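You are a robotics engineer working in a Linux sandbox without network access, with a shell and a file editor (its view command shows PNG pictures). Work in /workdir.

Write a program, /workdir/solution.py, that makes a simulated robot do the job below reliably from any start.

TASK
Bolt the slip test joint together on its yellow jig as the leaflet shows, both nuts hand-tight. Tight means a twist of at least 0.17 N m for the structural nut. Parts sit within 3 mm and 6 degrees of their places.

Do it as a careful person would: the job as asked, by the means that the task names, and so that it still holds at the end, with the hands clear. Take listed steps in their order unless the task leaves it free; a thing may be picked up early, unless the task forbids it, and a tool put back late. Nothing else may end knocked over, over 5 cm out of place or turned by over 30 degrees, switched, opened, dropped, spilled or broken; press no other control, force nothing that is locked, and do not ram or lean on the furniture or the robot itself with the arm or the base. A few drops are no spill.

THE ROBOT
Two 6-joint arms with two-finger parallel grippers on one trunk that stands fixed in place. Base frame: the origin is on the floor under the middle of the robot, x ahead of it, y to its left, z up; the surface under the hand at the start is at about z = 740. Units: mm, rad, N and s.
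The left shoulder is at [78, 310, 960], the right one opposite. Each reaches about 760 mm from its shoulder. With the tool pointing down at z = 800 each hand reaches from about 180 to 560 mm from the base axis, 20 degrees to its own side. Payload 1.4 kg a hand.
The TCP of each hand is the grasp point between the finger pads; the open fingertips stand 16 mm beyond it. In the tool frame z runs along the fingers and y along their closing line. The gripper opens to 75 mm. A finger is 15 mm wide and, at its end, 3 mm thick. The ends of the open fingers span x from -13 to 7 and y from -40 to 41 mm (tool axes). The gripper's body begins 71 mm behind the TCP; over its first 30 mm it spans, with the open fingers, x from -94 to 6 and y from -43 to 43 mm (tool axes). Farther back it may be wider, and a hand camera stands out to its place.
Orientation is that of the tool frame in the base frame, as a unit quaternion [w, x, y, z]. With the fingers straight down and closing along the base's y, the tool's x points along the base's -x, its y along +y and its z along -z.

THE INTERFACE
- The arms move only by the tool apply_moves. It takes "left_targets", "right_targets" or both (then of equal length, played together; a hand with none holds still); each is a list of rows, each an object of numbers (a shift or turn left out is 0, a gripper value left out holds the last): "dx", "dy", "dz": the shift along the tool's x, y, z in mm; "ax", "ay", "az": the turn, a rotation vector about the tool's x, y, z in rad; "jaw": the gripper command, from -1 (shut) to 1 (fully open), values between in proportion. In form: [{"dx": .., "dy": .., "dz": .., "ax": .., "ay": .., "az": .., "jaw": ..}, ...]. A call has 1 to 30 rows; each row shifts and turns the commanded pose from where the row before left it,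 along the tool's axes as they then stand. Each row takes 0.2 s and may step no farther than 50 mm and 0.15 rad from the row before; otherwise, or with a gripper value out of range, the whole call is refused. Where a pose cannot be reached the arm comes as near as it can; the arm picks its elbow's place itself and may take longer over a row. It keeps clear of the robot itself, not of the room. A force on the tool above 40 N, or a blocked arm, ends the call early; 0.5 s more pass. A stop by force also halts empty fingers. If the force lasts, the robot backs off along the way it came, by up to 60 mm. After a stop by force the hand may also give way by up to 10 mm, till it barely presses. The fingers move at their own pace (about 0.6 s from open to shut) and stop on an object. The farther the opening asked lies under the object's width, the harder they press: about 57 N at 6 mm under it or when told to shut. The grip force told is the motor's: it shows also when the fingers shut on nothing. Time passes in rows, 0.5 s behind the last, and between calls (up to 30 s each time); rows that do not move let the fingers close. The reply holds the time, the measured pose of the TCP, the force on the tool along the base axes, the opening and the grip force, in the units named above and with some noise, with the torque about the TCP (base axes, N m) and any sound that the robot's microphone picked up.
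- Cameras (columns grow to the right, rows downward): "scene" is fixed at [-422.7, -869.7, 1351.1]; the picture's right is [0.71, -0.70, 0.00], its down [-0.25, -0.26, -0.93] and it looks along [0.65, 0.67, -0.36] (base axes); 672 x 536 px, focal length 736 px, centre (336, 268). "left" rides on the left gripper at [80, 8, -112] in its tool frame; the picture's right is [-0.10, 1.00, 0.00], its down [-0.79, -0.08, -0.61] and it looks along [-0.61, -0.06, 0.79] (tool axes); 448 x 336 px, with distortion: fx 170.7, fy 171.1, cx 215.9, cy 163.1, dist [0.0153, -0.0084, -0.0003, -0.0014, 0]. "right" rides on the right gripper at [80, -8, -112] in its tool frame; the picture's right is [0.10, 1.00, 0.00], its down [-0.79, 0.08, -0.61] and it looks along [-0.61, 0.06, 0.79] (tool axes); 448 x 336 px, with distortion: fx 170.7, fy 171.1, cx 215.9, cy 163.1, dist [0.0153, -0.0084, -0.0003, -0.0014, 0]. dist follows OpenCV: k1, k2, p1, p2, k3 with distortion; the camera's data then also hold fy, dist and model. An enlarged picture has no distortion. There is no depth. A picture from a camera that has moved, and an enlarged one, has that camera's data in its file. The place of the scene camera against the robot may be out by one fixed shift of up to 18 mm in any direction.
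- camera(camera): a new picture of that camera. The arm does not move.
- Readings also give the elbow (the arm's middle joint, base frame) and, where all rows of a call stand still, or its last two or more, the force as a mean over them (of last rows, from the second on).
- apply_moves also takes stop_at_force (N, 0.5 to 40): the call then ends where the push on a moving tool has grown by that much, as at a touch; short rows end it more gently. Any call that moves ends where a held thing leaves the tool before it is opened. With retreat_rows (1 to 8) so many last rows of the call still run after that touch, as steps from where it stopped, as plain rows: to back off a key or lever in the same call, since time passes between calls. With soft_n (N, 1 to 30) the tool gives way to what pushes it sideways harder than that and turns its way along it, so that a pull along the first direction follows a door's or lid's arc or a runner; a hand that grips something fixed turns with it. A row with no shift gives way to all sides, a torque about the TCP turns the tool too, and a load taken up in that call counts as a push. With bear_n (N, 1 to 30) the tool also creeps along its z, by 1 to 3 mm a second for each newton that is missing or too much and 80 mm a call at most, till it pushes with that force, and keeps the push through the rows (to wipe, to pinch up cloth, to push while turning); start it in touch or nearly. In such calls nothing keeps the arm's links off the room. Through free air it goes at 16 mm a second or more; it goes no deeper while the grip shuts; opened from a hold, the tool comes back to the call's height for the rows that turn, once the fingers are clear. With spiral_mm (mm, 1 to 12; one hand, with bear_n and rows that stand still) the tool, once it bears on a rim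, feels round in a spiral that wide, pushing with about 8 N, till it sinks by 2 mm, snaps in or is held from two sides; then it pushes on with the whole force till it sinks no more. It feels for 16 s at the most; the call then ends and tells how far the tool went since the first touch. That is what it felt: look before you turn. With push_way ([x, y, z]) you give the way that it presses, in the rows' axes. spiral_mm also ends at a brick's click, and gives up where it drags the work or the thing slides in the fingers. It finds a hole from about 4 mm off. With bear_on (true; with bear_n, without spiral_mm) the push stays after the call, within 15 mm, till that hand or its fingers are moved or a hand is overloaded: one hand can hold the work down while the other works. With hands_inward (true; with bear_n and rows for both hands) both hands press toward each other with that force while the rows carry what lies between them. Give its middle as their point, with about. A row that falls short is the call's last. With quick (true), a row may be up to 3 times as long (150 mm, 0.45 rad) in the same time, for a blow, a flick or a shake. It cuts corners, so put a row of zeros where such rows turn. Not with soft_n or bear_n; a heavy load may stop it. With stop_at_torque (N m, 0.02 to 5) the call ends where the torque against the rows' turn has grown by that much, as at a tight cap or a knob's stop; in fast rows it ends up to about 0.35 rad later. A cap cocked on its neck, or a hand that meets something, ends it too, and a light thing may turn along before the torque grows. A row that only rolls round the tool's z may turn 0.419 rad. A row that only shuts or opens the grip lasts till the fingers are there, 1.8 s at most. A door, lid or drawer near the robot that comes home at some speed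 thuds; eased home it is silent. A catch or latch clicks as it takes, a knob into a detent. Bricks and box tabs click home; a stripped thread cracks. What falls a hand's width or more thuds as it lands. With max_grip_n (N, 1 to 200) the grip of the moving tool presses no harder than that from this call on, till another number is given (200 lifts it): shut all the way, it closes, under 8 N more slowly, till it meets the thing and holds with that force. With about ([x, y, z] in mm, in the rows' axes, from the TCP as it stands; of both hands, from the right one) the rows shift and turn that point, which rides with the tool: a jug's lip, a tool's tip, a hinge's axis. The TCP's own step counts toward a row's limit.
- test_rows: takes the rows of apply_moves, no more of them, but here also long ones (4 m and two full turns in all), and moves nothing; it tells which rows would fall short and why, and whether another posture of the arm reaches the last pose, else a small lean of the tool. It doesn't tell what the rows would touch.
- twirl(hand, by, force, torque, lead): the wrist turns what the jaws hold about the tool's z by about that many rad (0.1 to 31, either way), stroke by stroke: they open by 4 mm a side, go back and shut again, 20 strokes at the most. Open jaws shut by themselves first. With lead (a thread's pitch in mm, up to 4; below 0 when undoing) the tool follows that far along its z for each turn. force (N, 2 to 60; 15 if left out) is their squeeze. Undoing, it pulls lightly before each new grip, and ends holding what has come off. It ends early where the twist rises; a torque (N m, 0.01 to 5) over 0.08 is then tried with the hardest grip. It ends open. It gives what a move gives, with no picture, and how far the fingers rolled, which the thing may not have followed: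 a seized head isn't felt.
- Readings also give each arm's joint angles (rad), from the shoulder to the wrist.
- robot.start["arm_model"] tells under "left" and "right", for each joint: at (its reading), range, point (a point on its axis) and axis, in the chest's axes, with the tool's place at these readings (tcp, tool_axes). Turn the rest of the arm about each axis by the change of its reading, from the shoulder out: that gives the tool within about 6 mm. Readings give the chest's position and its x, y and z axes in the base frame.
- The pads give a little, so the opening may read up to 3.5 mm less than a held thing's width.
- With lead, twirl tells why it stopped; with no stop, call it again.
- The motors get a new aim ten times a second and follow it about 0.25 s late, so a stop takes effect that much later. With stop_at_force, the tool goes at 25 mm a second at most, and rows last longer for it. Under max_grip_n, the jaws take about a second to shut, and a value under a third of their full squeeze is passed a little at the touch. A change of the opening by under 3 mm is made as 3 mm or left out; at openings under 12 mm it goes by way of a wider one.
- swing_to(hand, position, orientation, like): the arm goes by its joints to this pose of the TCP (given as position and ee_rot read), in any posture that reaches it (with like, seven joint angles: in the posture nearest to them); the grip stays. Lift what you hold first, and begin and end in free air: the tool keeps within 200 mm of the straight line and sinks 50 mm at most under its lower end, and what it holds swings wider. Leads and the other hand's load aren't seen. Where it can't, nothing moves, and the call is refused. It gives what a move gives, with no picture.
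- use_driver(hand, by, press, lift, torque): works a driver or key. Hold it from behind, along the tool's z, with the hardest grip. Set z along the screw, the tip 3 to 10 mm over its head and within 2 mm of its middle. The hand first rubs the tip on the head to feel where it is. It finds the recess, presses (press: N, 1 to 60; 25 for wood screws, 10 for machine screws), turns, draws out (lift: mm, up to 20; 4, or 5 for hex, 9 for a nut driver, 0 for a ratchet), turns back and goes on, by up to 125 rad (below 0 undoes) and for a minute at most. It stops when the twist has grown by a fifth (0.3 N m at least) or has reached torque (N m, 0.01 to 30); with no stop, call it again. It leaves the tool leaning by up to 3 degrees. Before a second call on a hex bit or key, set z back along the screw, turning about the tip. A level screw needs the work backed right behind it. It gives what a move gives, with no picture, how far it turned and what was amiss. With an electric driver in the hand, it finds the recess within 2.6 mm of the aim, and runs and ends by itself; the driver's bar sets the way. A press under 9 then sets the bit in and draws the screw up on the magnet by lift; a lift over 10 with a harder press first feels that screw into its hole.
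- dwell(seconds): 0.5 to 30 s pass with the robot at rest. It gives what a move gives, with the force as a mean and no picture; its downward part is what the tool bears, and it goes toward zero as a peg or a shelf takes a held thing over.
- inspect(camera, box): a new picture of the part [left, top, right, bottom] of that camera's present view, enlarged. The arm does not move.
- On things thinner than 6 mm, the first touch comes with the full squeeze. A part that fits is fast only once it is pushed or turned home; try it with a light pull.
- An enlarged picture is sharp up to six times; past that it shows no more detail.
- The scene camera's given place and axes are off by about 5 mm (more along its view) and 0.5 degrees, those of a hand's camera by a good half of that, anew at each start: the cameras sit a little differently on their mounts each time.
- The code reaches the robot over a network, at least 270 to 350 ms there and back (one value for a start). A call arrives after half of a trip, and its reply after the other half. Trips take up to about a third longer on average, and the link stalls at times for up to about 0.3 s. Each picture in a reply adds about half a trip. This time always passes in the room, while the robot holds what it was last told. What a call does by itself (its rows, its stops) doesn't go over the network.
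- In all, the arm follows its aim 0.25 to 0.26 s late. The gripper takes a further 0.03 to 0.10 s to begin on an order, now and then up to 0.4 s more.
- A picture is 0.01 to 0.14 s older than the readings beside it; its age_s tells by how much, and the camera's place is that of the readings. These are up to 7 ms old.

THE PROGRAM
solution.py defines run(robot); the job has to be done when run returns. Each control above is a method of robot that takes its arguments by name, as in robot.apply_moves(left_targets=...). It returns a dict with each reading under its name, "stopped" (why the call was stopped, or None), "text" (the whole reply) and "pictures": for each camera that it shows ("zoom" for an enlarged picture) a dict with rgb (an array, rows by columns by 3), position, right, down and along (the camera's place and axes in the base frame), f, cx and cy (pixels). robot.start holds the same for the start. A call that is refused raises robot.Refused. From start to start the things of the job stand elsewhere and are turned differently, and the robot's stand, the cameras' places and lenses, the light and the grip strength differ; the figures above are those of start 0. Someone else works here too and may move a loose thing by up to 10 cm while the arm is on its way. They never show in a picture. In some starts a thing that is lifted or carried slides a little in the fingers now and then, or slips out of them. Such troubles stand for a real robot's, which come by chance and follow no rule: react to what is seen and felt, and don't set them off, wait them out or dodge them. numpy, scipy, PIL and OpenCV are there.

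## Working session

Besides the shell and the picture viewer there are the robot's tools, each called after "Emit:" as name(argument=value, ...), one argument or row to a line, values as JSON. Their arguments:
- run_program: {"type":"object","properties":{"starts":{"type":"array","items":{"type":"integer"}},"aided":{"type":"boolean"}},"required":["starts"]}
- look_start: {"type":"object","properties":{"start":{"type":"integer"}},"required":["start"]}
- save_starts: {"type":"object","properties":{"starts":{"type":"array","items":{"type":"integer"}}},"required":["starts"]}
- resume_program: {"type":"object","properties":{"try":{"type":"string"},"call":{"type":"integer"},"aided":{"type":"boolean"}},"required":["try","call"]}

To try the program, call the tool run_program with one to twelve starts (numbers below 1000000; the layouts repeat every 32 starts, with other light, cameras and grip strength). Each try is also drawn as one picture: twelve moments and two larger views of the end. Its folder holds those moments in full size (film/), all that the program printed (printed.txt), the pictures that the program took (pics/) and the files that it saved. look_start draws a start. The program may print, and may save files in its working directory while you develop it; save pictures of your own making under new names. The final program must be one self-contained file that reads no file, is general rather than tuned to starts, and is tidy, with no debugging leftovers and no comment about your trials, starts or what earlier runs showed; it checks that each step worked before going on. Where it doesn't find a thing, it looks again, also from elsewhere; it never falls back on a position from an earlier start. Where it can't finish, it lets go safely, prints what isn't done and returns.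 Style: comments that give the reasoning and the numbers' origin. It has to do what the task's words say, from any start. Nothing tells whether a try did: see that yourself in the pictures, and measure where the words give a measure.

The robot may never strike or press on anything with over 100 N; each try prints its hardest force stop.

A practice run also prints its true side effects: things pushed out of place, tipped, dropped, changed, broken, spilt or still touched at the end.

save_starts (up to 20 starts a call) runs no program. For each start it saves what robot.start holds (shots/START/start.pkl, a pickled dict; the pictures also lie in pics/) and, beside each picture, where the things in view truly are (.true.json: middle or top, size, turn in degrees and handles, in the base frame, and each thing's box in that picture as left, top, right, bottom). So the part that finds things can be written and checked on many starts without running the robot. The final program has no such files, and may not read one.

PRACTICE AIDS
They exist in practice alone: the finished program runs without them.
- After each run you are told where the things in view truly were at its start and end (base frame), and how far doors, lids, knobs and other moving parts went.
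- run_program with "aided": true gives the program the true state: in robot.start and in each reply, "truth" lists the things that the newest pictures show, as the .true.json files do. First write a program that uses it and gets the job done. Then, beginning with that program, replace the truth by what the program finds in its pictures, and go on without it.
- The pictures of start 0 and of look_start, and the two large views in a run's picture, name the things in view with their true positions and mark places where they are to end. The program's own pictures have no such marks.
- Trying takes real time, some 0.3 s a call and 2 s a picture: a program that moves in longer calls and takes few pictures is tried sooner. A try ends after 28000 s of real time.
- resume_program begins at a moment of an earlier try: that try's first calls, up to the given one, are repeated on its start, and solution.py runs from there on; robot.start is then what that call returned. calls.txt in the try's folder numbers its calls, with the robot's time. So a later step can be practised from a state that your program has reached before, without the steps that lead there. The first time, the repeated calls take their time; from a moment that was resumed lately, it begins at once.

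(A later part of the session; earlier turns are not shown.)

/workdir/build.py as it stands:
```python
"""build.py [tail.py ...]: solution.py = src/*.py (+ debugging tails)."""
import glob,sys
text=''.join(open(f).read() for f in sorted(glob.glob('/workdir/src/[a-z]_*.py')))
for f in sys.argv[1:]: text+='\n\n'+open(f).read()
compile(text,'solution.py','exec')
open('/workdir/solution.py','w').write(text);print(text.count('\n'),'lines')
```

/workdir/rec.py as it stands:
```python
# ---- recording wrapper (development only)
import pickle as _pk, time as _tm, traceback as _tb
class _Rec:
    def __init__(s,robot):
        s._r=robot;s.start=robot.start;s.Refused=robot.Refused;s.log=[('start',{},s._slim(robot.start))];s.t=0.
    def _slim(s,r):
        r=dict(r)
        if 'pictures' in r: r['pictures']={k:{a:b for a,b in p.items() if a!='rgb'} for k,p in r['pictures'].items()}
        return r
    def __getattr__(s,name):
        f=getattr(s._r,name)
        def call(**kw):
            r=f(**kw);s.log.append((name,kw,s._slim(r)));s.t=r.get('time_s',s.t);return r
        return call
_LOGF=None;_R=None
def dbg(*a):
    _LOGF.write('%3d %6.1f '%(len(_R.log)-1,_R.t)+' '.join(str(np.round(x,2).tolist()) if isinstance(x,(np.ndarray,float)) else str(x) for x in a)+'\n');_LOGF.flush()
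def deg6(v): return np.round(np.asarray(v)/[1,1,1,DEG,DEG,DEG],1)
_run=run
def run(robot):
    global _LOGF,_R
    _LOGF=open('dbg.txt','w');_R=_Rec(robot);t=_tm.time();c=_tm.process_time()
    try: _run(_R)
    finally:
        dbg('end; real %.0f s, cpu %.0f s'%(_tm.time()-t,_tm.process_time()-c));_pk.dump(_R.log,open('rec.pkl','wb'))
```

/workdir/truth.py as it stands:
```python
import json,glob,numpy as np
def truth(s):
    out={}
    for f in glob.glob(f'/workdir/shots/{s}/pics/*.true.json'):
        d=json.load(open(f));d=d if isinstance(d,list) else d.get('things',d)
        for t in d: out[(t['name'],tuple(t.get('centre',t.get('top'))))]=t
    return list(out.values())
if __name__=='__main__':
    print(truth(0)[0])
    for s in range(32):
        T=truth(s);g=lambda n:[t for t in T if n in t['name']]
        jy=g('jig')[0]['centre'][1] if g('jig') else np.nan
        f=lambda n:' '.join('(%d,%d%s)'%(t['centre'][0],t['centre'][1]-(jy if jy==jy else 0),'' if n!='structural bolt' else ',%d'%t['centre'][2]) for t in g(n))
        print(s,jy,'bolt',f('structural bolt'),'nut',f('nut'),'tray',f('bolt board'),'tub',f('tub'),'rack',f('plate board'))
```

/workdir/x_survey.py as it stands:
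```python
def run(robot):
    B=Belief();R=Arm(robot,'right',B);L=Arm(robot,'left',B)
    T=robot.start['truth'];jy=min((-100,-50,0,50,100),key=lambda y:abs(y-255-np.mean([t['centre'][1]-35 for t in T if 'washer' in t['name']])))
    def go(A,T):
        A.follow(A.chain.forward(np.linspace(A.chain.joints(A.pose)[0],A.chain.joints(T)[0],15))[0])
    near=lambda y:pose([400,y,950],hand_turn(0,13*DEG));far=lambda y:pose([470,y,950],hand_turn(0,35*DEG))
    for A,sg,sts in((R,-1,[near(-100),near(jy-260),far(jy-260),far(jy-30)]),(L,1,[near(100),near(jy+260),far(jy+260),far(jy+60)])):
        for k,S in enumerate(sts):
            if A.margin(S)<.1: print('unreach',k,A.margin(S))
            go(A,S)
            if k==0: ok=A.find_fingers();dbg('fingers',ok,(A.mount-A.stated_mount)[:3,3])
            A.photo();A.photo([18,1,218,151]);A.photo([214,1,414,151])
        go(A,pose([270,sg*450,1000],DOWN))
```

Emit:
run_program(
  starts=[0,2,24,1,16,7,28,3,15,23,26,10],
  aided=true,
)

```text
start 0: the program ran to its end; ended at 46 s after 36 calls; force stops 0; side effects: none; picture: runs/009_start0/film.png
truly, at the start (base frame, mm): cover plate middle [425.0, 186.0, 761.0], turned -91.0 degrees; cover plate middle [505.0, 184.0, 761.0], turned -91.0 degrees; pull plate middle [585.0, 183.0, 763.0], turned 89.0 degrees; pull plate middle [665.0, 182.0, 763.0], turned -91.0 degrees; structural bolt middle [360.0, -270.0, 768.0], turned 103.0 degrees; hardened washer middle [483.0, -232.0, 760.0], turned -94.0 degrees; hardened washer middle [553.0, -236.0, 760.0], turned -94.0 degrees; structural bolt middle [722.0, -269.0, 750.0], turned 84.0 degrees; hardened washer middle [479.0, -302.0, 760.0], turned -94.0 degrees; hardened washer middle [548.0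, -306.0, 760.0], turned -94.0 degrees; structural nut middle [494.0, -373.0, 754.0], turned -94.0 degrees; structural nut middle [539.0, -373.0, 754.0], turned -68.0 degrees; yellow duster middle [503.0, 485.0, 756.0], its own corners [[500.0, 458.0, 740.0], [565.0, 422.0, 757.0], [562.0, 546.0, 711.0], [425.0, 505.0, 741.0]], 24% lying open; blue t-shirt middle [611.0, -534.0, 790.0], its own corners (two of the hem, then the upper outer ends) [[653.0, -438.0, 746.0], [635.0, -468.0, 745.0], [571.0, -437.0, 774.0], [585.0, -439.0, 748.0]], the middle of its top edge [590.0, -590.0, 825.0], 12% lying open; laundry tub middle [605.0, -538.0, 780.0], turned -90.0 degrees; bolt board middle [568.0, -307.0, 750.0], turned -94.0 degrees
truly, at the end (base frame, mm): cover plate middle [425.0, 186.0, 761.0], turned -91.0 degrees; cover plate middle [505.0, 184.0, 761.0], turned -91.0 degrees; pull plate middle [585.0, 183.0, 763.0], turned 89.0 degrees; pull plate middle [665.0, 182.0, 763.0], turned -91.0 degrees; structural bolt middle [360.0, -270.0, 768.0], turned 103.0 degrees; hardened washer middle [483.0, -232.0, 760.0], turned -94.0 degrees; hardened washer middle [553.0, -236.0, 760.0], turned -94.0 degrees; structural bolt middle [722.0, -269.0, 750.0], turned 84.0 degrees; hardened washer middle [479.0, -302.0, 760.0], turned -94.0 degrees; hardened washer middle [548.0, -306.0, 760.0], turned -94.0 degrees; structural nut middle [494.0, -373.0, 754.0], turned -94.0 degrees; structural nut middle [539.0, -373.0, 754.0], turned -68.0 degrees; yellow duster middle [503.0, 485.0, 756.0], its own corners [[500.0, 458.0, 740.0], [565.0, 422.0, 757.0], [562.0, 546.0, 711.0], [425.0, 505.0, 741.0]], 24% lying open; blue t-shirt middle [611.0, -534.0, 790.0], its own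 corners (two of the hem, then the upper outer ends) [[653.0, -438.0, 746.0], [635.0, -468.0, 745.0], [571.0, -437.0, 774.0], [585.0, -439.0, 748.0]], the middle of its top edge [590.0, -590.0, 825.0], 12% lying open; laundry tub middle [605.0, -538.0, 780.0], turned -90.0 degrees; bolt board middle [568.0, -307.0, 750.0], turned -94.0 degrees

start 2: the program ran to its end; ended at 50 s after 36 calls; force stops 0; side effects: none; picture: runs/009_start2/film.png
truly, at the start (base frame, mm): cover plate middle [428.0, 188.0, 761.0], turned -83.0 degrees; cover plate middle [507.0, 197.0, 761.0], turned -83.0 degrees; pull plate middle [586.0, 207.0, 763.0], turned 97.0 degrees; pull plate middle [666.0, 216.0, 763.0], turned -83.0 degrees; structural bolt middle [716.0, -390.0, 750.0], turned 94.0 degrees; hardened washer middle [470.0, -235.0, 760.0], turned -90.0 degrees; hardened washer middle [540.0, -235.0, 760.0], turned -90.0 degrees; structural bolt middle [403.0, -299.0, 768.0], turned -65.0 degrees; hardened washer middle [470.0, -305.0, 760.0], turned -90.0 degrees; hardened washer middle [540.0, -305.0, 760.0], turned -90.0 degrees; structural nut middle [490.0, -375.0, 754.0], turned -90.0 degrees; structural nut middle [580.0, -375.0, 754.0], turned -90.0 degrees; yellow duster middle [503.0, 485.0, 756.0], its own corners [[500.0, 458.0, 740.0], [565.0, 422.0, 757.0], [562.0, 546.0, 711.0], [425.0, 505.0, 741.0]], 24% lying open; blue t-shirt middle [611.0, -534.0, 790.0], its own corners (two of the hem, then the upper outer ends) [[653.0, -438.0, 746.0], [635.0, -468.0, 745.0], [571.0, -437.0, 774.0], [585.0, -439.0, 748.0]], the middle of its top edge [590.0, -590.0, 825.0], 12% lying open; laundry tub middle [605.0, -538.0, 780.0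], turned -90.0 degrees; bolt board middle [560.0, -305.0, 750.0], turned -90.0 degrees
truly, at the end (base frame, mm): cover plate middle [428.0, 188.0, 761.0], turned -83.0 degrees; cover plate middle [507.0, 197.0, 761.0], turned -83.0 degrees; pull plate middle [586.0, 207.0, 763.0], turned 97.0 degrees; pull plate middle [666.0, 216.0, 763.0], turned -83.0 degrees; structural bolt middle [716.0, -390.0, 750.0], turned 94.0 degrees; hardened washer middle [470.0, -235.0, 760.0], turned -90.0 degrees; hardened washer middle [540.0, -235.0, 760.0], turned -90.0 degrees; structural bolt middle [403.0, -299.0, 768.0], turned -65.0 degrees; hardened washer middle [470.0, -305.0, 760.0], turned -90.0 degrees; hardened washer middle [540.0, -305.0, 760.0], turned -90.0 degrees; structural nut middle [490.0, -375.0, 754.0], turned -90.0 degrees; structural nut middle [580.0, -375.0, 754.0], turned -90.0 degrees; yellow duster middle [503.0, 485.0, 756.0], its own corners [[500.0, 458.0, 740.0], [565.0, 422.0, 757.0], [562.0, 546.0, 711.0], [425.0, 505.0, 741.0]], 24% lying open; bolt board middle [560.0, -305.0, 750.0], turned -90.0 degrees; blue t-shirt middle [611.0, -534.0, 790.0], its own corners (two of the hem, then the upper outer ends) [[653.0, -438.0, 746.0], [635.0, -468.0, 745.0], [571.0, -437.0, 774.0], [585.0, -439.0, 748.0]], the middle of its top edge [590.0, -590.0, 825.0], 12% lying open; laundry tub middle [605.0, -538.0, 780.0], turned -90.0 degrees

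start 24: the program ran to its end; ended at 47 s after 36 calls; force stops 0; side effects: none; picture: runs/009_start24/film.png
truly, at the start (base frame, mm): cover plate middle [433.0, 181.0, 761.0], turned -90.0 degrees; cover plate middle [513.0, 181.0, 761.0], turned -90.0 degrees; pull plate middle [593.0, 181.0, 763.0], turned 90.0 degrees; pull plate middle [673.0, 181.0, 763.0], turned -90.0 degrees; structural bolt middle [464.0, -409.0, 776.0], turned -99.0 degrees; hardened washer middle [484.0, -274.0, 760.0], turned -94.0 degrees; hardened washer middle [554.0, -279.0, 760.0], turned -94.0 degrees; structural bolt middle [731.0, -396.0, 750.0], turned 95.0 degrees; hardened washer middle [479.0, -344.0, 760.0], turned -94.0 degrees; hardened washer middle [549.0, -348.0, 760.0], turned -94.0 degrees; structural nut middle [543.0, -426.0, 754.0], turned 0.0 degrees; structural nut middle [585.0, -421.0, 754.0], turned -94.0 degrees; yellow duster middle [503.0, 435.0, 756.0], its own corners [[500.0, 408.0, 740.0], [565.0, 372.0, 757.0], [562.0, 496.0, 711.0], [425.0, 455.0, 741.0]], 24% lying open; bolt board middle [569.0, -350.0, 750.0], turned -94.0 degrees; blue t-shirt middle [611.0, -584.0, 790.0], its own corners (two of the hem, then the upper outer ends) [[653.0, -488.0, 746.0], [635.0, -518.0, 745.0], [571.0, -487.0, 774.0], [585.0, -489.0, 748.0]], the middle of its top edge [590.0, -640.0, 825.0], 12% lying open; laundry tub middle [605.0, -588.0, 780.0], turned -90.0 degrees
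truly, at the end (base frame, mm): cover plate middle [433.0, 181.0, 761.0], turned -90.0 degrees; cover plate middle [513.0, 181.0, 761.0], turned -90.0 degrees; pull plate middle [593.0, 181.0, 763.0], turned 90.0 degrees; pull plate middle [673.0, 181.0, 763.0], turned -90.0 degrees; structural bolt middle [464.0, -409.0, 776.0], turned -99.0 degrees; hardened washer middle [484.0, -274.0, 760.0], turned -94.0 degrees; hardened washer middle [554.0, -279.0, 760.0], turned -94.0 degrees; structural bolt middle [731.0, -396.0, 750.0], turned 95.0 degrees; hardened washer middle [479.0, -344.0, 760.0], turned -94.0 degrees; hardened washer middle [549.0, -348.0, 760.0], turned -94.0 degrees; structural nut middle [543.0, -426.0, 754.0], turned 0.0 degrees; structural nut middle [585.0, -421.0, 754.0], turned -94.0 degrees; yellow duster middle [503.0, 435.0, 756.0], its own corners [[500.0, 408.0, 740.0], [565.0, 372.0, 757.0], [562.0, 496.0, 711.0], [425.0, 455.0, 741.0]], 24% lying open; bolt board middle [569.0, -350.0, 750.0], turned -94.0 degrees; blue t-shirt middle [611.0, -584.0, 790.0], its own corners (two of the hem, then the upper outer ends) [[653.0, -488.0, 746.0], [635.0, -518.0, 745.0], [571.0, -487.0, 774.0], [585.0, -489.0, 748.0]], the middle of its top edge [590.0, -640.0, 825.0], 12% lying open; laundry tub middle [605.0, -588.0, 780.0], turned -90.0 degrees

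start 1: the program ran to its end; ended at 46 s after 36 calls; force stops 0; side effects: none; picture: runs/009_start1/film.png
truly, at the start (base frame, mm): cover plate middle [435.0, 296.0, 761.0], turned -92.0 degrees; cover plate middle [515.0, 294.0, 761.0], turned -92.0 degrees; pull plate middle [595.0, 291.0, 763.0], turned 88.0 degrees; pull plate middle [675.0, 289.0, 763.0], turned -92.0 degrees; structural bolt middle [759.0, -212.0, 768.0], turned -128.0 degrees; hardened washer middle [461.0, -137.0, 760.0], turned -87.0 degrees; hardened washer middle [531.0, -133.0, 760.0], turned -87.0 degrees; structural bolt middle [724.0, -293.0, 768.0], turned -174.0 degrees; hardened washer middle [464.0, -207.0, 760.0], turned -87.0 degrees; hardened washer middle [534.0, -203.0, 760.0], turned -87.0 degrees; structural nut middle [497.0, -283.0, 754.0], turned 80.0 degrees; structural nut middle [581.0, -280.0, 754.0], turned -74.0 degrees; plate board middle [555.0, 293.0, 749.0], turned -92.0 degrees; slip joint jig middle [550.0, 50.0, 762.0], turned -90.0 degrees; blue t-shirt middle [611.0, -434.0, 790.0], its own corners (two of the hem, then the upper outer ends) [[653.0, -338.0, 746.0], [635.0, -368.0, 745.0], [571.0, -337.0, 774.0], [585.0, -339.0, 748.0]], the middle of its top edge [590.0, -490.0, 825.0], 12% lying open; laundry tub middle [605.0, -438.0, 780.0], turned -90.0 degrees
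truly, at the end (base frame, mm): cover plate middle [435.0, 296.0, 761.0], turned -92.0 degrees; cover plate middle [515.0, 294.0, 761.0], turned -92.0 degrees; pull plate middle [595.0, 291.0, 763.0], turned 88.0 degrees; pull plate middle [675.0, 289.0, 763.0], turned -92.0 degrees; structural bolt middle [759.0, -212.0, 768.0], turned -128.0 degrees; hardened washer middle [461.0, -137.0, 760.0], turned -87.0 degrees; hardened washer middle [531.0, -133.0, 760.0], turned -87.0 degrees; structural bolt middle [724.0, -293.0, 768.0], turned -174.0 degrees; hardened washer middle [464.0, -207.0, 760.0], turned -87.0 degrees; hardened washer middle [534.0, -203.0, 760.0], turned -87.0 degrees; structural nut middle [497.0, -283.0, 754.0], turned 80.0 degrees; structural nut middle [581.0, -280.0, 754.0], turned -74.0 degrees; yellow duster middle [503.0, 585.0, 756.0], its own corners [[500.0, 558.0, 740.0], [565.0, 522.0, 757.0], [562.0, 646.0, 711.0], [425.0, 605.0, 741.0]], 24% lying open; blue t-shirt middle [611.0, -434.0, 790.0], its own corners (two of the hem, then the upper outer ends) [[653.0, -338.0, 746.0], [635.0, -368.0, 745.0], [571.0, -337.0, 774.0], [585.0, -339.0, 748.0]], the middle of its top edge [590.0, -490.0, 825.0], 12% lying open; laundry tub middle [605.0, -438.0, 780.0], turned -90.0 degrees; plate board middle [555.0, 293.0, 749.0], turned -92.0 degrees

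start 16: the program ran to its end; ended at 45 s after 36 calls; force stops 0; side effects: none; picture: runs/009_start16/film.png
truly, at the start (base frame, mm): cover plate middle [431.0, 276.0, 761.0], turned -90.0 degrees; cover plate middle [511.0, 276.0, 761.0], turned -90.0 degrees; pull plate middle [591.0, 275.0, 763.0], turned 90.0 degrees; pull plate middle [671.0, 275.0, 763.0], turned -90.0 degrees; structural bolt middle [793.0, -226.0, 768.0], turned 104.0 degrees; hardened washer middle [470.0, -185.0, 760.0], turned -90.0 degrees; hardened washer middle [540.0, -185.0, 760.0], turned -90.0 degrees; structural bolt middle [410.0, -283.0, 768.0], turned -23.0 degrees; hardened washer middle [470.0, -255.0, 760.0], turned -90.0 degrees; hardened washer middle [540.0, -255.0, 760.0], turned -90.0 degrees; structural nut middle [490.0, -325.0, 754.0], turned -90.0 degrees; structural nut middle [580.0, -325.0, 754.0], turned -90.0 degrees; plate board middle [551.0, 276.0, 749.0], turned -90.0 degrees; slip joint jig middle [550.0, 0.0, 762.0], turned -90.0 degrees; blue t-shirt middle [611.0, -484.0, 790.0], its own corners (two of the hem, then the upper outer ends) [[653.0, -388.0, 746.0], [635.0, -418.0, 745.0], [571.0, -387.0, 774.0], [585.0, -389.0, 748.0]], the middle of its top edge [590.0, -540.0, 825.0], 12% lying open; laundry tub middle [605.0, -488.0, 780.0], turned -90.0 degrees
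truly, at the end (base frame, mm): cover plate middle [431.0, 276.0, 761.0], turned -90.0 degrees; cover plate middle [511.0, 276.0, 761.0], turned -90.0 degrees; pull plate middle [591.0, 275.0, 763.0], turned 90.0 degrees; pull plate middle [671.0, 275.0, 763.0], turned -90.0 degrees; structural bolt middle [793.0, -226.0, 768.0], turned 104.0 degrees; hardened washer middle [470.0, -185.0, 760.0], turned -90.0 degrees; hardened washer middle [540.0, -185.0, 760.0], turned -90.0 degrees; structural bolt middle [410.0, -283.0, 768.0], turned -23.0 degrees; hardened washer middle [470.0, -255.0, 760.0], turned -90.0 degrees; hardened washer middle [540.0, -255.0, 760.0], turned -90.0 degrees; structural nut middle [490.0, -325.0, 754.0], turned -90.0 degrees; structural nut middle [580.0, -325.0, 754.0], turned -90.0 degrees; yellow duster middle [503.0, 535.0, 756.0], its own corners [[500.0, 508.0, 740.0], [565.0, 472.0, 757.0], [562.0, 596.0, 711.0], [425.0, 555.0, 741.0]], 24% lying open; blue t-shirt middle [611.0, -484.0, 790.0], its own corners (two of the hem, then the upper outer ends) [[653.0, -388.0, 746.0], [635.0, -418.0, 745.0], [571.0, -387.0, 774.0], [585.0, -389.0, 748.0]], the middle of its top edge [590.0, -540.0, 825.0], 12% lying open; plate board middle [551.0, 276.0, 749.0], turned -90.0 degrees; laundry tub middle [605.0, -488.0, 780.0], turned -90.0 degrees

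start 7: the program ran to its end; ended at 48 s after 36 calls; force stops 0; side effects: none; picture: runs/009_start7/film.png
truly, at the start (base frame, mm): cover plate middle [428.0, 291.0, 761.0], turned -94.0 degrees; cover plate middle [507.0, 285.0, 761.0], turned -94.0 degrees; pull plate middle [587.0, 279.0, 763.0], turned 86.0 degrees; pull plate middle [667.0, 272.0, 763.0], turned -94.0 degrees; structural bolt middle [634.0, 150.0, 768.0], turned 120.0 degrees; hardened washer middle [470.0, -185.0, 760.0], turned -90.0 degrees; hardened washer middle [540.0, -185.0, 760.0], turned -90.0 degrees; structural bolt middle [389.0, -301.0, 768.0], turned 31.0 degrees; hardened washer middle [470.0, -255.0, 760.0], turned -90.0 degrees; hardened washer middle [540.0, -255.0, 760.0], turned -90.0 degrees; structural nut middle [490.0, -325.0, 754.0], turned -90.0 degrees; structural nut middle [580.0, -325.0, 754.0], turned -90.0 degrees; yellow duster middle [503.0, 535.0, 756.0], its own corners [[500.0, 508.0, 740.0], [565.0, 472.0, 757.0], [562.0, 596.0, 711.0], [425.0, 555.0, 741.0]], 24% lying open; plate board middle [547.0, 282.0, 749.0], turned -94.0 degrees; blue t-shirt middle [611.0, -484.0, 790.0], its own corners (two of the hem, then the upper outer ends) [[653.0, -388.0, 746.0], [635.0, -418.0, 745.0], [571.0, -387.0, 774.0], [585.0, -389.0, 748.0]], the middle of its top edge [590.0, -540.0, 825.0], 12% lying open; laundry tub middle [605.0, -488.0, 780.0], turned -90.0 degrees
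truly, at the end (base frame, mm): cover plate middle [428.0, 291.0, 761.0], turned -94.0 degrees; cover plate middle [507.0, 285.0, 761.0], turned -94.0 degrees; pull plate middle [587.0, 279.0, 763.0], turned 86.0 degrees; pull plate middle [667.0, 272.0, 763.0], turned -94.0 degrees; structural bolt middle [634.0, 150.0, 768.0], turned 120.0 degrees; hardened washer middle [470.0, -185.0, 760.0], turned -90.0 degrees; hardened washer middle [540.0, -185.0, 760.0], turned -90.0 degrees; structural bolt middle [389.0, -301.0, 768.0], turned 31.0 degrees; hardened washer middle [470.0, -255.0, 760.0], turned -90.0 degrees; hardened washer middle [540.0, -255.0, 760.0], turned -90.0 degrees; structural nut middle [490.0, -325.0, 754.0], turned -90.0 degrees; structural nut middle [580.0, -325.0, 754.0], turned -90.0 degrees; blue t-shirt middle [611.0, -484.0, 790.0], its own corners (two of the hem, then the upper outer ends) [[653.0, -388.0, 746.0], [635.0, -418.0, 745.0], [571.0, -387.0, 774.0], [585.0, -389.0, 748.0]], the middle of its top edge [590.0, -540.0, 825.0], 12% lying open; plate board middle [547.0, 282.0, 749.0], turned -94.0 degrees; laundry tub middle [605.0, -488.0, 780.0], turned -90.0 degrees; bolt board middle [560.0, -255.0, 750.0], turned -90.0 degrees

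start 28: the program ran to its end; ended at 49 s after 36 calls; force stops 0; side effects: none; picture: runs/009_start28/film.png
truly, at the start (base frame, mm): cover plate middle [432.0, 312.0, 761.0], turned -93.0 degrees; cover plate middle [511.0, 308.0, 761.0], turned -93.0 degrees; pull plate middle [591.0, 304.0, 763.0], turned 87.0 degrees; pull plate middle [671.0, 300.0, 763.0], turned -93.0 degrees; structural bolt middle [677.0, 121.0, 768.0], turned -24.0 degrees; hardened washer middle [469.0, -122.0, 760.0], turned -91.0 degrees; hardened washer middle [539.0, -123.0, 760.0], turned -91.0 degrees; structural bolt middle [661.0, -276.0, 776.0], turned 153.0 degrees; hardened washer middle [468.0, -192.0, 760.0], turned -91.0 degrees; hardened washer middle [538.0, -193.0, 760.0], turned -91.0 degrees; structural nut middle [486.0, -262.0, 754.0], turned -91.0 degrees; structural nut middle [534.0, -270.0, 754.0], turned 54.0 degrees; yellow duster middle [503.0, 585.0, 756.0], its own corners [[500.0, 558.0, 740.0], [565.0, 522.0, 757.0], [562.0, 646.0, 711.0], [425.0, 605.0, 741.0]], 24% lying open; blue t-shirt middle [611.0, -434.0, 790.0], its own corners (two of the hem, then the upper outer ends) [[653.0, -338.0, 746.0], [635.0, -368.0, 745.0], [571.0, -337.0, 774.0], [585.0, -339.0, 748.0]], the middle of its top edge [590.0, -490.0, 825.0], 12% lying open; laundry tub middle [605.0, -438.0, 780.0], turned -90.0 degrees; bolt board middle [558.0, -194.0, 750.0], turned -91.0 degrees
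truly, at the end (base frame, mm): cover plate middle [432.0, 312.0, 761.0], turned -93.0 degrees; cover plate middle [511.0, 308.0, 761.0], turned -93.0 degrees; pull plate middle [591.0, 304.0, 763.0], turned 87.0 degrees; pull plate middle [671.0, 300.0, 763.0], turned -93.0 degrees; structural bolt middle [677.0, 121.0, 768.0], turned -24.0 degrees; hardened washer middle [469.0, -122.0, 760.0], turned -91.0 degrees; hardened washer middle [539.0, -123.0, 760.0], turned -91.0 degrees; structural bolt middle [661.0, -276.0, 776.0], turned 153.0 degrees; hardened washer middle [468.0, -192.0, 760.0], turned -91.0 degrees; hardened washer middle [538.0, -193.0, 760.0], turned -91.0 degrees; structural nut middle [486.0, -262.0, 754.0], turned -91.0 degrees; structural nut middle [534.0, -270.0, 754.0], turned 54.0 degrees; yellow duster middle [503.0, 585.0, 756.0], its own corners [[500.0, 558.0, 740.0], [565.0, 522.0, 757.0], [562.0, 646.0, 711.0], [425.0, 605.0, 741.0]], 24% lying open; blue t-shirt middle [611.0, -434.0, 790.0], its own corners (two of the hem, then the upper outer ends) [[653.0, -338.0, 746.0], [635.0, -368.0, 745.0], [571.0, -337.0, 774.0], [585.0, -339.0, 748.0]], the middle of its top edge [590.0, -490.0, 825.0], 12% lying open; plate board middle [551.0, 306.0, 749.0], turned -93.0 degrees; laundry tub middle [605.0, -438.0, 780.0], turned -90.0 degrees

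start 3: the program ran to its end; ended at 47 s after 36 calls; force stops 0; side effects: none; picture: runs/009_start3/film.png
truly, at the start (base frame, mm): cover plate middle [429.0, 182.0, 761.0], turned -84.0 degrees; cover plate middle [509.0, 191.0, 761.0], turned -84.0 degrees; pull plate middle [588.0, 200.0, 763.0], turned 96.0 degrees; pull plate middle [668.0, 209.0, 763.0], turned -84.0 degrees; structural bolt middle [655.0, -309.0, 776.0], turned 149.0 degrees; hardened washer middle [461.0, -285.0, 760.0], turned -93.0 degrees; hardened washer middle [531.0, -288.0, 760.0], turned -93.0 degrees; structural bolt middle [383.0, -313.0, 768.0], turned 56.0 degrees; hardened washer middle [458.0, -354.0, 760.0], turned -93.0 degrees; hardened washer middle [528.0, -358.0, 760.0], turned -93.0 degrees; structural nut middle [488.0, -404.0, 754.0], turned -6.0 degrees; structural nut middle [564.0, -429.0, 754.0], turned -93.0 degrees; yellow duster middle [503.0, 435.0, 756.0], its own corners [[500.0, 408.0, 740.0], [565.0, 372.0, 757.0], [562.0, 496.0, 711.0], [425.0, 455.0, 741.0]], 24% lying open; plate board middle [548.0, 196.0, 749.0], turned -84.0 degrees; bolt board middle [548.0, -359.0, 750.0], turned -93.0 degrees
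truly, at the end (base frame, mm): cover plate middle [429.0, 182.0, 761.0], turned -84.0 degrees; cover plate middle [509.0, 191.0, 761.0], turned -84.0 degrees; pull plate middle [588.0, 200.0, 763.0], turned 96.0 degrees; pull plate middle [668.0, 209.0, 763.0], turned -84.0 degrees; structural bolt middle [655.0, -309.0, 776.0], turned 149.0 degrees; hardened washer middle [461.0, -285.0, 760.0], turned -93.0 degrees; hardened washer middle [531.0, -288.0, 760.0], turned -93.0 degrees; structural bolt middle [383.0, -313.0, 768.0], turned 56.0 degrees; hardened washer middle [458.0, -354.0, 760.0], turned -93.0 degrees; hardened washer middle [528.0, -358.0, 760.0], turned -93.0 degrees; structural nut middle [488.0, -404.0, 754.0], turned -6.0 degrees; structural nut middle [564.0, -429.0, 754.0], turned -93.0 degrees; yellow duster middle [503.0, 435.0, 756.0], its own corners [[500.0, 408.0, 740.0], [565.0, 372.0, 757.0], [562.0, 496.0, 711.0], [425.0, 455.0, 741.0]], 24% lying open; bolt board middle [548.0, -359.0, 750.0], turned -93.0 degrees; blue t-shirt middle [611.0, -584.0, 790.0], its own corners (two of the hem, then the upper outer ends) [[653.0, -488.0, 746.0], [635.0, -518.0, 745.0], [571.0, -487.0, 774.0], [585.0, -489.0, 748.0]], the middle of its top edge [590.0, -640.0, 825.0], 12% lying open; laundry tub middle [605.0, -588.0, 780.0], turned -90.0 degrees

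start 15: the program ran to its end; ended at 47 s after 36 calls; force stops 0; side effects: none; picture: runs/009_start15/film.png
truly, at the start (base frame, mm): cover plate middle [425.0, 197.0, 761.0], turned -91.0 degrees; cover plate middle [505.0, 196.0, 761.0], turned -91.0 degrees; pull plate middle [585.0, 194.0, 763.0], turned 89.0 degrees; pull plate middle [665.0, 192.0, 763.0], turned -91.0 degrees; structural bolt middle [403.0, -443.0, 768.0], turned -81.0 degrees; hardened washer middle [462.0, -230.0, 760.0], turned -89.0 degrees; hardened washer middle [532.0, -229.0, 760.0], turned -89.0 degrees; structural bolt middle [657.0, -117.0, 768.0], turned 171.0 degrees; hardened washer middle [463.0, -300.0, 760.0], turned -89.0 degrees; hardened washer middle [533.0, -299.0, 760.0], turned -89.0 degrees; structural nut middle [527.0, -376.0, 754.0], turned -91.0 degrees; structural nut middle [574.0, -369.0, 754.0], turned -89.0 degrees; yellow duster middle [503.0, 485.0, 756.0], its own corners [[500.0, 458.0, 740.0], [565.0, 422.0, 757.0], [562.0, 546.0, 711.0], [425.0, 505.0, 741.0]], 24% lying open; blue t-shirt middle [611.0, -534.0, 790.0], its own corners (two of the hem, then the upper outer ends) [[653.0, -438.0, 746.0], [635.0, -468.0, 745.0], [571.0, -437.0, 774.0], [585.0, -439.0, 748.0]], the middle of its top edge [590.0, -590.0, 825.0], 12% lying open; bolt board middle [553.0, -299.0, 750.0], turned -89.0 degrees; laundry tub middle [605.0, -538.0, 780.0], turned -90.0 degrees
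truly, at the end (base frame, mm): cover plate middle [425.0, 197.0, 761.0], turned -91.0 degrees; cover plate middle [505.0, 196.0, 761.0], turned -91.0 degrees; pull plate middle [585.0, 194.0, 763.0], turned 89.0 degrees; pull plate middle [665.0, 192.0, 763.0], turned -91.0 degrees; structural bolt middle [403.0, -443.0, 768.0], turned -81.0 degrees; hardened washer middle [462.0, -230.0, 760.0], turned -89.0 degrees; hardened washer middle [532.0, -229.0, 760.0], turned -89.0 degrees; structural bolt middle [657.0, -117.0, 768.0], turned 171.0 degrees; hardened washer middle [463.0, -300.0, 760.0], turned -89.0 degrees; hardened washer middle [533.0, -299.0, 760.0], turned -89.0 degrees; structural nut middle [527.0, -376.0, 754.0], turned -91.0 degrees; structural nut middle [574.0, -369.0, 754.0], turned -89.0 degrees; yellow duster middle [503.0, 485.0, 756.0], its own corners [[500.0, 458.0, 740.0], [565.0, 422.0, 757.0], [562.0, 546.0, 711.0], [425.0, 505.0, 741.0]], 24% lying open; bolt board middle [553.0, -299.0, 750.0], turned -89.0 degrees; blue t-shirt middle [611.0, -534.0, 790.0], its own corners (two of the hem, then the upper outer ends) [[653.0, -438.0, 746.0], [635.0, -468.0, 745.0], [571.0, -437.0, 774.0], [585.0, -439.0, 748.0]], the middle of its top edge [590.0, -590.0, 825.0], 12% lying open; laundry tub middle [605.0, -538.0, 780.0], turned -90.0 degrees

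start 23: the program ran to its end; ended at 45 s after 36 calls; force stops 0; side effects: none; picture: runs/009_start23/film.png
truly, at the start (base frame, mm): cover plate middle [428.0, 364.0, 761.0], turned -94.0 degrees; cover plate middle [507.0, 358.0, 761.0], turned -94.0 degrees; pull plate middle [587.0, 353.0, 763.0], turned 86.0 degrees; pull plate middle [667.0, 347.0, 763.0], turned -94.0 degrees; structural bolt middle [409.0, -127.0, 768.0], turned 149.0 degrees; hardened washer middle [470.0, -85.0, 760.0], turned -90.0 degrees; hardened washer middle [540.0, -85.0, 760.0], turned -90.0 degrees; structural bolt middle [634.0, -70.0, 776.0], turned -32.0 degrees; hardened washer middle [470.0, -155.0, 760.0], turned -90.0 degrees; hardened washer middle [540.0, -155.0, 760.0], turned -90.0 degrees; structural nut middle [500.0, -230.0, 754.0], turned -23.0 degrees; structural nut middle [580.0, -225.0, 754.0], turned -90.0 degrees; plate board middle [547.0, 355.0, 749.0], turned -94.0 degrees; slip joint jig middle [550.0, 100.0, 762.0], turned -90.0 degrees; blue t-shirt middle [611.0, -384.0, 790.0], its own corners (two of the hem, then the upper outer ends) [[653.0, -288.0, 746.0], [635.0, -318.0, 745.0], [571.0, -287.0, 774.0], [585.0, -289.0, 748.0]], the middle of its top edge [590.0, -440.0, 825.0], 12% lying open; laundry tub middle [605.0, -388.0, 780.0], turned -90.0 degrees
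truly, at the end (base frame, mm): cover plate middle [428.0, 364.0, 761.0], turned -94.0 degrees; cover plate middle [507.0, 358.0, 761.0], turned -94.0 degrees; pull plate middle [587.0, 353.0, 763.0], turned 86.0 degrees; pull plate middle [667.0, 347.0, 763.0], turned -94.0 degrees; structural bolt middle [409.0, -127.0, 768.0], turned 149.0 degrees; hardened washer middle [470.0, -85.0, 760.0], turned -90.0 degrees; hardened washer middle [540.0, -85.0, 760.0], turned -90.0 degrees; structural bolt middle [634.0, -70.0, 776.0], turned -32.0 degrees; hardened washer middle [470.0, -155.0, 760.0], turned -90.0 degrees; hardened washer middle [540.0, -155.0, 760.0], turned -90.0 degrees; structural nut middle [500.0, -230.0, 754.0], turned -23.0 degrees; structural nut middle [580.0, -225.0, 754.0], turned -90.0 degrees; plate board middle [547.0, 355.0, 749.0], turned -94.0 degrees; yellow duster middle [503.0, 635.0, 756.0], its own corners [[500.0, 608.0, 740.0], [565.0, 572.0, 757.0], [562.0, 696.0, 711.0], [425.0, 655.0, 741.0]], 24% lying open; blue t-shirt middle [611.0, -384.0, 790.0], its own corners (two of the hem, then the upper outer ends) [[653.0, -288.0, 746.0], [635.0, -318.0, 745.0], [571.0, -287.0, 774.0], [585.0, -289.0, 748.0]], the middle of its top edge [590.0, -440.0, 825.0], 12% lying open; laundry tub middle [605.0, -388.0, 780.0], turned -90.0 degrees

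start 26: the program ran to its end; ended at 46 s after 36 calls; force stops 0; side effects: none; picture: runs/009_start26/film.png
truly, at the start (base frame, mm): cover plate middle [432.0, 268.0, 761.0], turned -87.0 degrees; cover plate middle [511.0, 273.0, 761.0], turned -87.0 degrees; pull plate middle [591.0, 278.0, 763.0], turned 93.0 degrees; pull plate middle [671.0, 282.0, 763.0], turned -87.0 degrees; structural bolt middle [625.0, -342.0, 776.0], turned -36.0 degrees; hardened washer middle [470.0, -185.0, 760.0], turned -90.0 degrees; hardened washer middle [540.0, -185.0, 760.0], turned -90.0 degrees; structural bolt middle [702.0, -267.0, 768.0], turned -79.0 degrees; hardened washer middle [470.0, -255.0, 760.0], turned -90.0 degrees; hardened washer middle [540.0, -255.0, 760.0], turned -90.0 degrees; structural nut middle [490.0, -325.0, 754.0], turned -90.0 degrees; structural nut middle [580.0, -325.0, 754.0], turned -90.0 degrees; slip joint jig middle [550.0, 0.0, 762.0], turned -90.0 degrees; plate board middle [551.0, 275.0, 749.0], turned -87.0 degrees; blue t-shirt middle [611.0, -484.0, 790.0], its own corners (two of the hem, then the upper outer ends) [[653.0, -388.0, 746.0], [635.0, -418.0, 745.0], [571.0, -387.0, 774.0], [585.0, -389.0, 748.0]], the middle of its top edge [590.0, -540.0, 825.0], 12% lying open; laundry tub middle [605.0, -488.0, 780.0], turned -90.0 degrees
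truly, at the end (base frame, mm): cover plate middle [432.0, 268.0, 761.0], turned -87.0 degrees; cover plate middle [511.0, 273.0, 761.0], turned -87.0 degrees; pull plate middle [591.0, 278.0, 763.0], turned 93.0 degrees; pull plate middle [671.0, 282.0, 763.0], turned -87.0 degrees; structural bolt middle [625.0, -342.0, 776.0], turned -36.0 degrees; hardened washer middle [470.0, -185.0, 760.0], turned -90.0 degrees; hardened washer middle [540.0, -185.0, 760.0], turned -90.0 degrees; structural bolt middle [702.0, -267.0, 768.0], turned -79.0 degrees; hardened washer middle [470.0, -255.0, 760.0], turned -90.0 degrees; hardened washer middle [540.0, -255.0, 760.0], turned -90.0 degrees; structural nut middle [580.0, -325.0, 754.0], turned -90.0 degrees; yellow duster middle [503.0, 535.0, 756.0], its own corners [[500.0, 508.0, 740.0], [565.0, 472.0, 757.0], [562.0, 596.0, 711.0], [425.0, 555.0, 741.0]], 24% lying open; blue t-shirt middle [611.0, -484.0, 790.0], its own corners (two of the hem, then the upper outer ends) [[653.0, -388.0, 746.0], [635.0, -418.0, 745.0], [571.0, -387.0, 774.0], [585.0, -389.0, 748.0]], the middle of its top edge [590.0, -540.0, 825.0], 12% lying open; laundry tub middle [605.0, -488.0, 780.0], turned -90.0 degrees; plate board middle [551.0, 275.0, 749.0], turned -87.0 degrees; bolt board middle [560.0, -255.0, 750.0], turned -90.0 degrees

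start 10: the program ran to its end; ended at 47 s after 36 calls; force stops 0; side effects: none; picture: runs/009_start10/film.png
truly, at the start (base frame, mm): cover plate middle [426.0, 322.0, 761.0], turned -100.0 degrees; cover plate middle [505.0, 307.0, 761.0], turned -100.0 degrees; pull plate middle [584.0, 293.0, 763.0], turned 80.0 degrees; pull plate middle [663.0, 279.0, 763.0], turned -100.0 degrees; structural bolt middle [751.0, -278.0, 768.0], turned 169.0 degrees; hardened washer middle [481.0, -195.0, 760.0], turned -90.0 degrees; hardened washer middle [551.0, -195.0, 760.0], turned -90.0 degrees; structural bolt middle [665.0, -204.0, 776.0], turned 10.0 degrees; hardened washer middle [481.0, -265.0, 760.0], turned -90.0 degrees; hardened washer middle [551.0, -265.0, 760.0], turned -90.0 degrees; structural nut middle [507.0, -317.0, 754.0], turned -35.0 degrees; structural nut middle [592.0, -334.0, 754.0], turned -90.0 degrees; slip joint jig middle [550.0, 0.0, 762.0], turned -90.0 degrees; plate board middle [545.0, 300.0, 749.0], turned -100.0 degrees; blue t-shirt middle [611.0, -484.0, 790.0], its own corners (two of the hem, then the upper outer ends) [[653.0, -388.0, 746.0], [635.0, -418.0, 745.0], [571.0, -387.0, 774.0], [585.0, -389.0, 748.0]], the middle of its top edge [590.0, -540.0, 825.0], 12% lying open; laundry tub middle [605.0, -488.0, 780.0], turned -90.0 degrees
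truly, at the end (base frame, mm): cover plate middle [426.0, 322.0, 761.0], turned -100.0 degrees; cover plate middle [505.0, 307.0, 761.0], turned -100.0 degrees; pull plate middle [584.0, 293.0, 763.0], turned 80.0 degrees; pull plate middle [663.0, 279.0, 763.0], turned -100.0 degrees; structural bolt middle [751.0, -278.0, 768.0], turned 169.0 degrees; hardened washer middle [481.0, -195.0, 760.0], turned -90.0 degrees; hardened washer middle [551.0, -195.0, 760.0], turned -90.0 degrees; structural bolt middle [665.0, -204.0, 776.0], turned 10.0 degrees; hardened washer middle [481.0, -265.0, 760.0], turned -90.0 degrees; hardened washer middle [551.0, -265.0, 760.0], turned -90.0 degrees; structural nut middle [507.0, -317.0, 754.0], turned -35.0 degrees; structural nut middle [592.0, -334.0, 754.0], turned -90.0 degrees; yellow duster middle [503.0, 535.0, 756.0], its own corners [[500.0, 508.0, 740.0], [565.0, 472.0, 757.0], [562.0, 596.0, 711.0], [425.0, 555.0, 741.0]], 24% lying open; plate board middle [545.0, 300.0, 749.0], turned -100.0 degrees; blue t-shirt middle [611.0, -484.0, 790.0], its own corners (two of the hem, then the upper outer ends) [[653.0, -388.0, 746.0], [635.0, -418.0, 745.0], [571.0, -387.0, 774.0], [585.0, -389.0, 748.0]], the middle of its top edge [590.0, -540.0, 825.0], 12% lying open; laundry tub middle [605.0, -488.0, 780.0], turned -90.0 degrees
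```

```bash
cd /workdir
tail -qn1 runs/009_start*/dbg.txt | tr '\n' ';'; stat -c '%y' runs/009_start*/rec.pkl | cut -c12-19 | sort | tr '\n' ' '; P=runs/009_start24/pics; ls $P | grep png | tr '\n' ' '; python mont.py v/a.png 3 1 $P/00[6-9]*.png $P/01[0-7]*.png
```

```text
 36   46.4 end; real 65 s, cpu 2 s; 36   45.5 end; real 65 s, cpu 2 s; 36   47.3 end; real 75 s, cpu 2 s; 36   46.7 end; real 60 s, cpu 2 s; 36   45.0 end; real 64 s, cpu 2 s; 36   50.0 end; real 64 s, cpu 2 s; 36   45.2 end; real 57 s, cpu 2 s; 36   46.5 end; real 71 s, cpu 2 s; 36   46.0 end; real 57 s, cpu 2 s; 36   48.7 end; real 61 s, cpu 2 s; 36   46.9 end; real 72 s, cpu 2 s; 36   48.1 end; real 71 s, cpu 2 s;14:51:10 14:51:12 14:51:12 14:51:16 14:51:38 14:51:47 14:51:48 14:51:48 14:52:15 14:52:19 14:52:20 14:52:26 000_left.png 000_right.png 000_scene.png 002_zoom.png 003_right.png 005_zoom.png 006_zoom.png 008_right.png 009_zoom.png 010_zoom.png 013_right.png 014_zoom.png 015_zoom.png 018_right.png 019_zoom.png 020_zoom.png 024_zoom.png 025_left.png 027_zoom.png 028_zoom.png 030_left.png 031_zoom.png 032_zoom.png 035_left.png 036_zoom.png 037_zoom.png 039_left.png 040_zoom.png 041_zoom.png 
```

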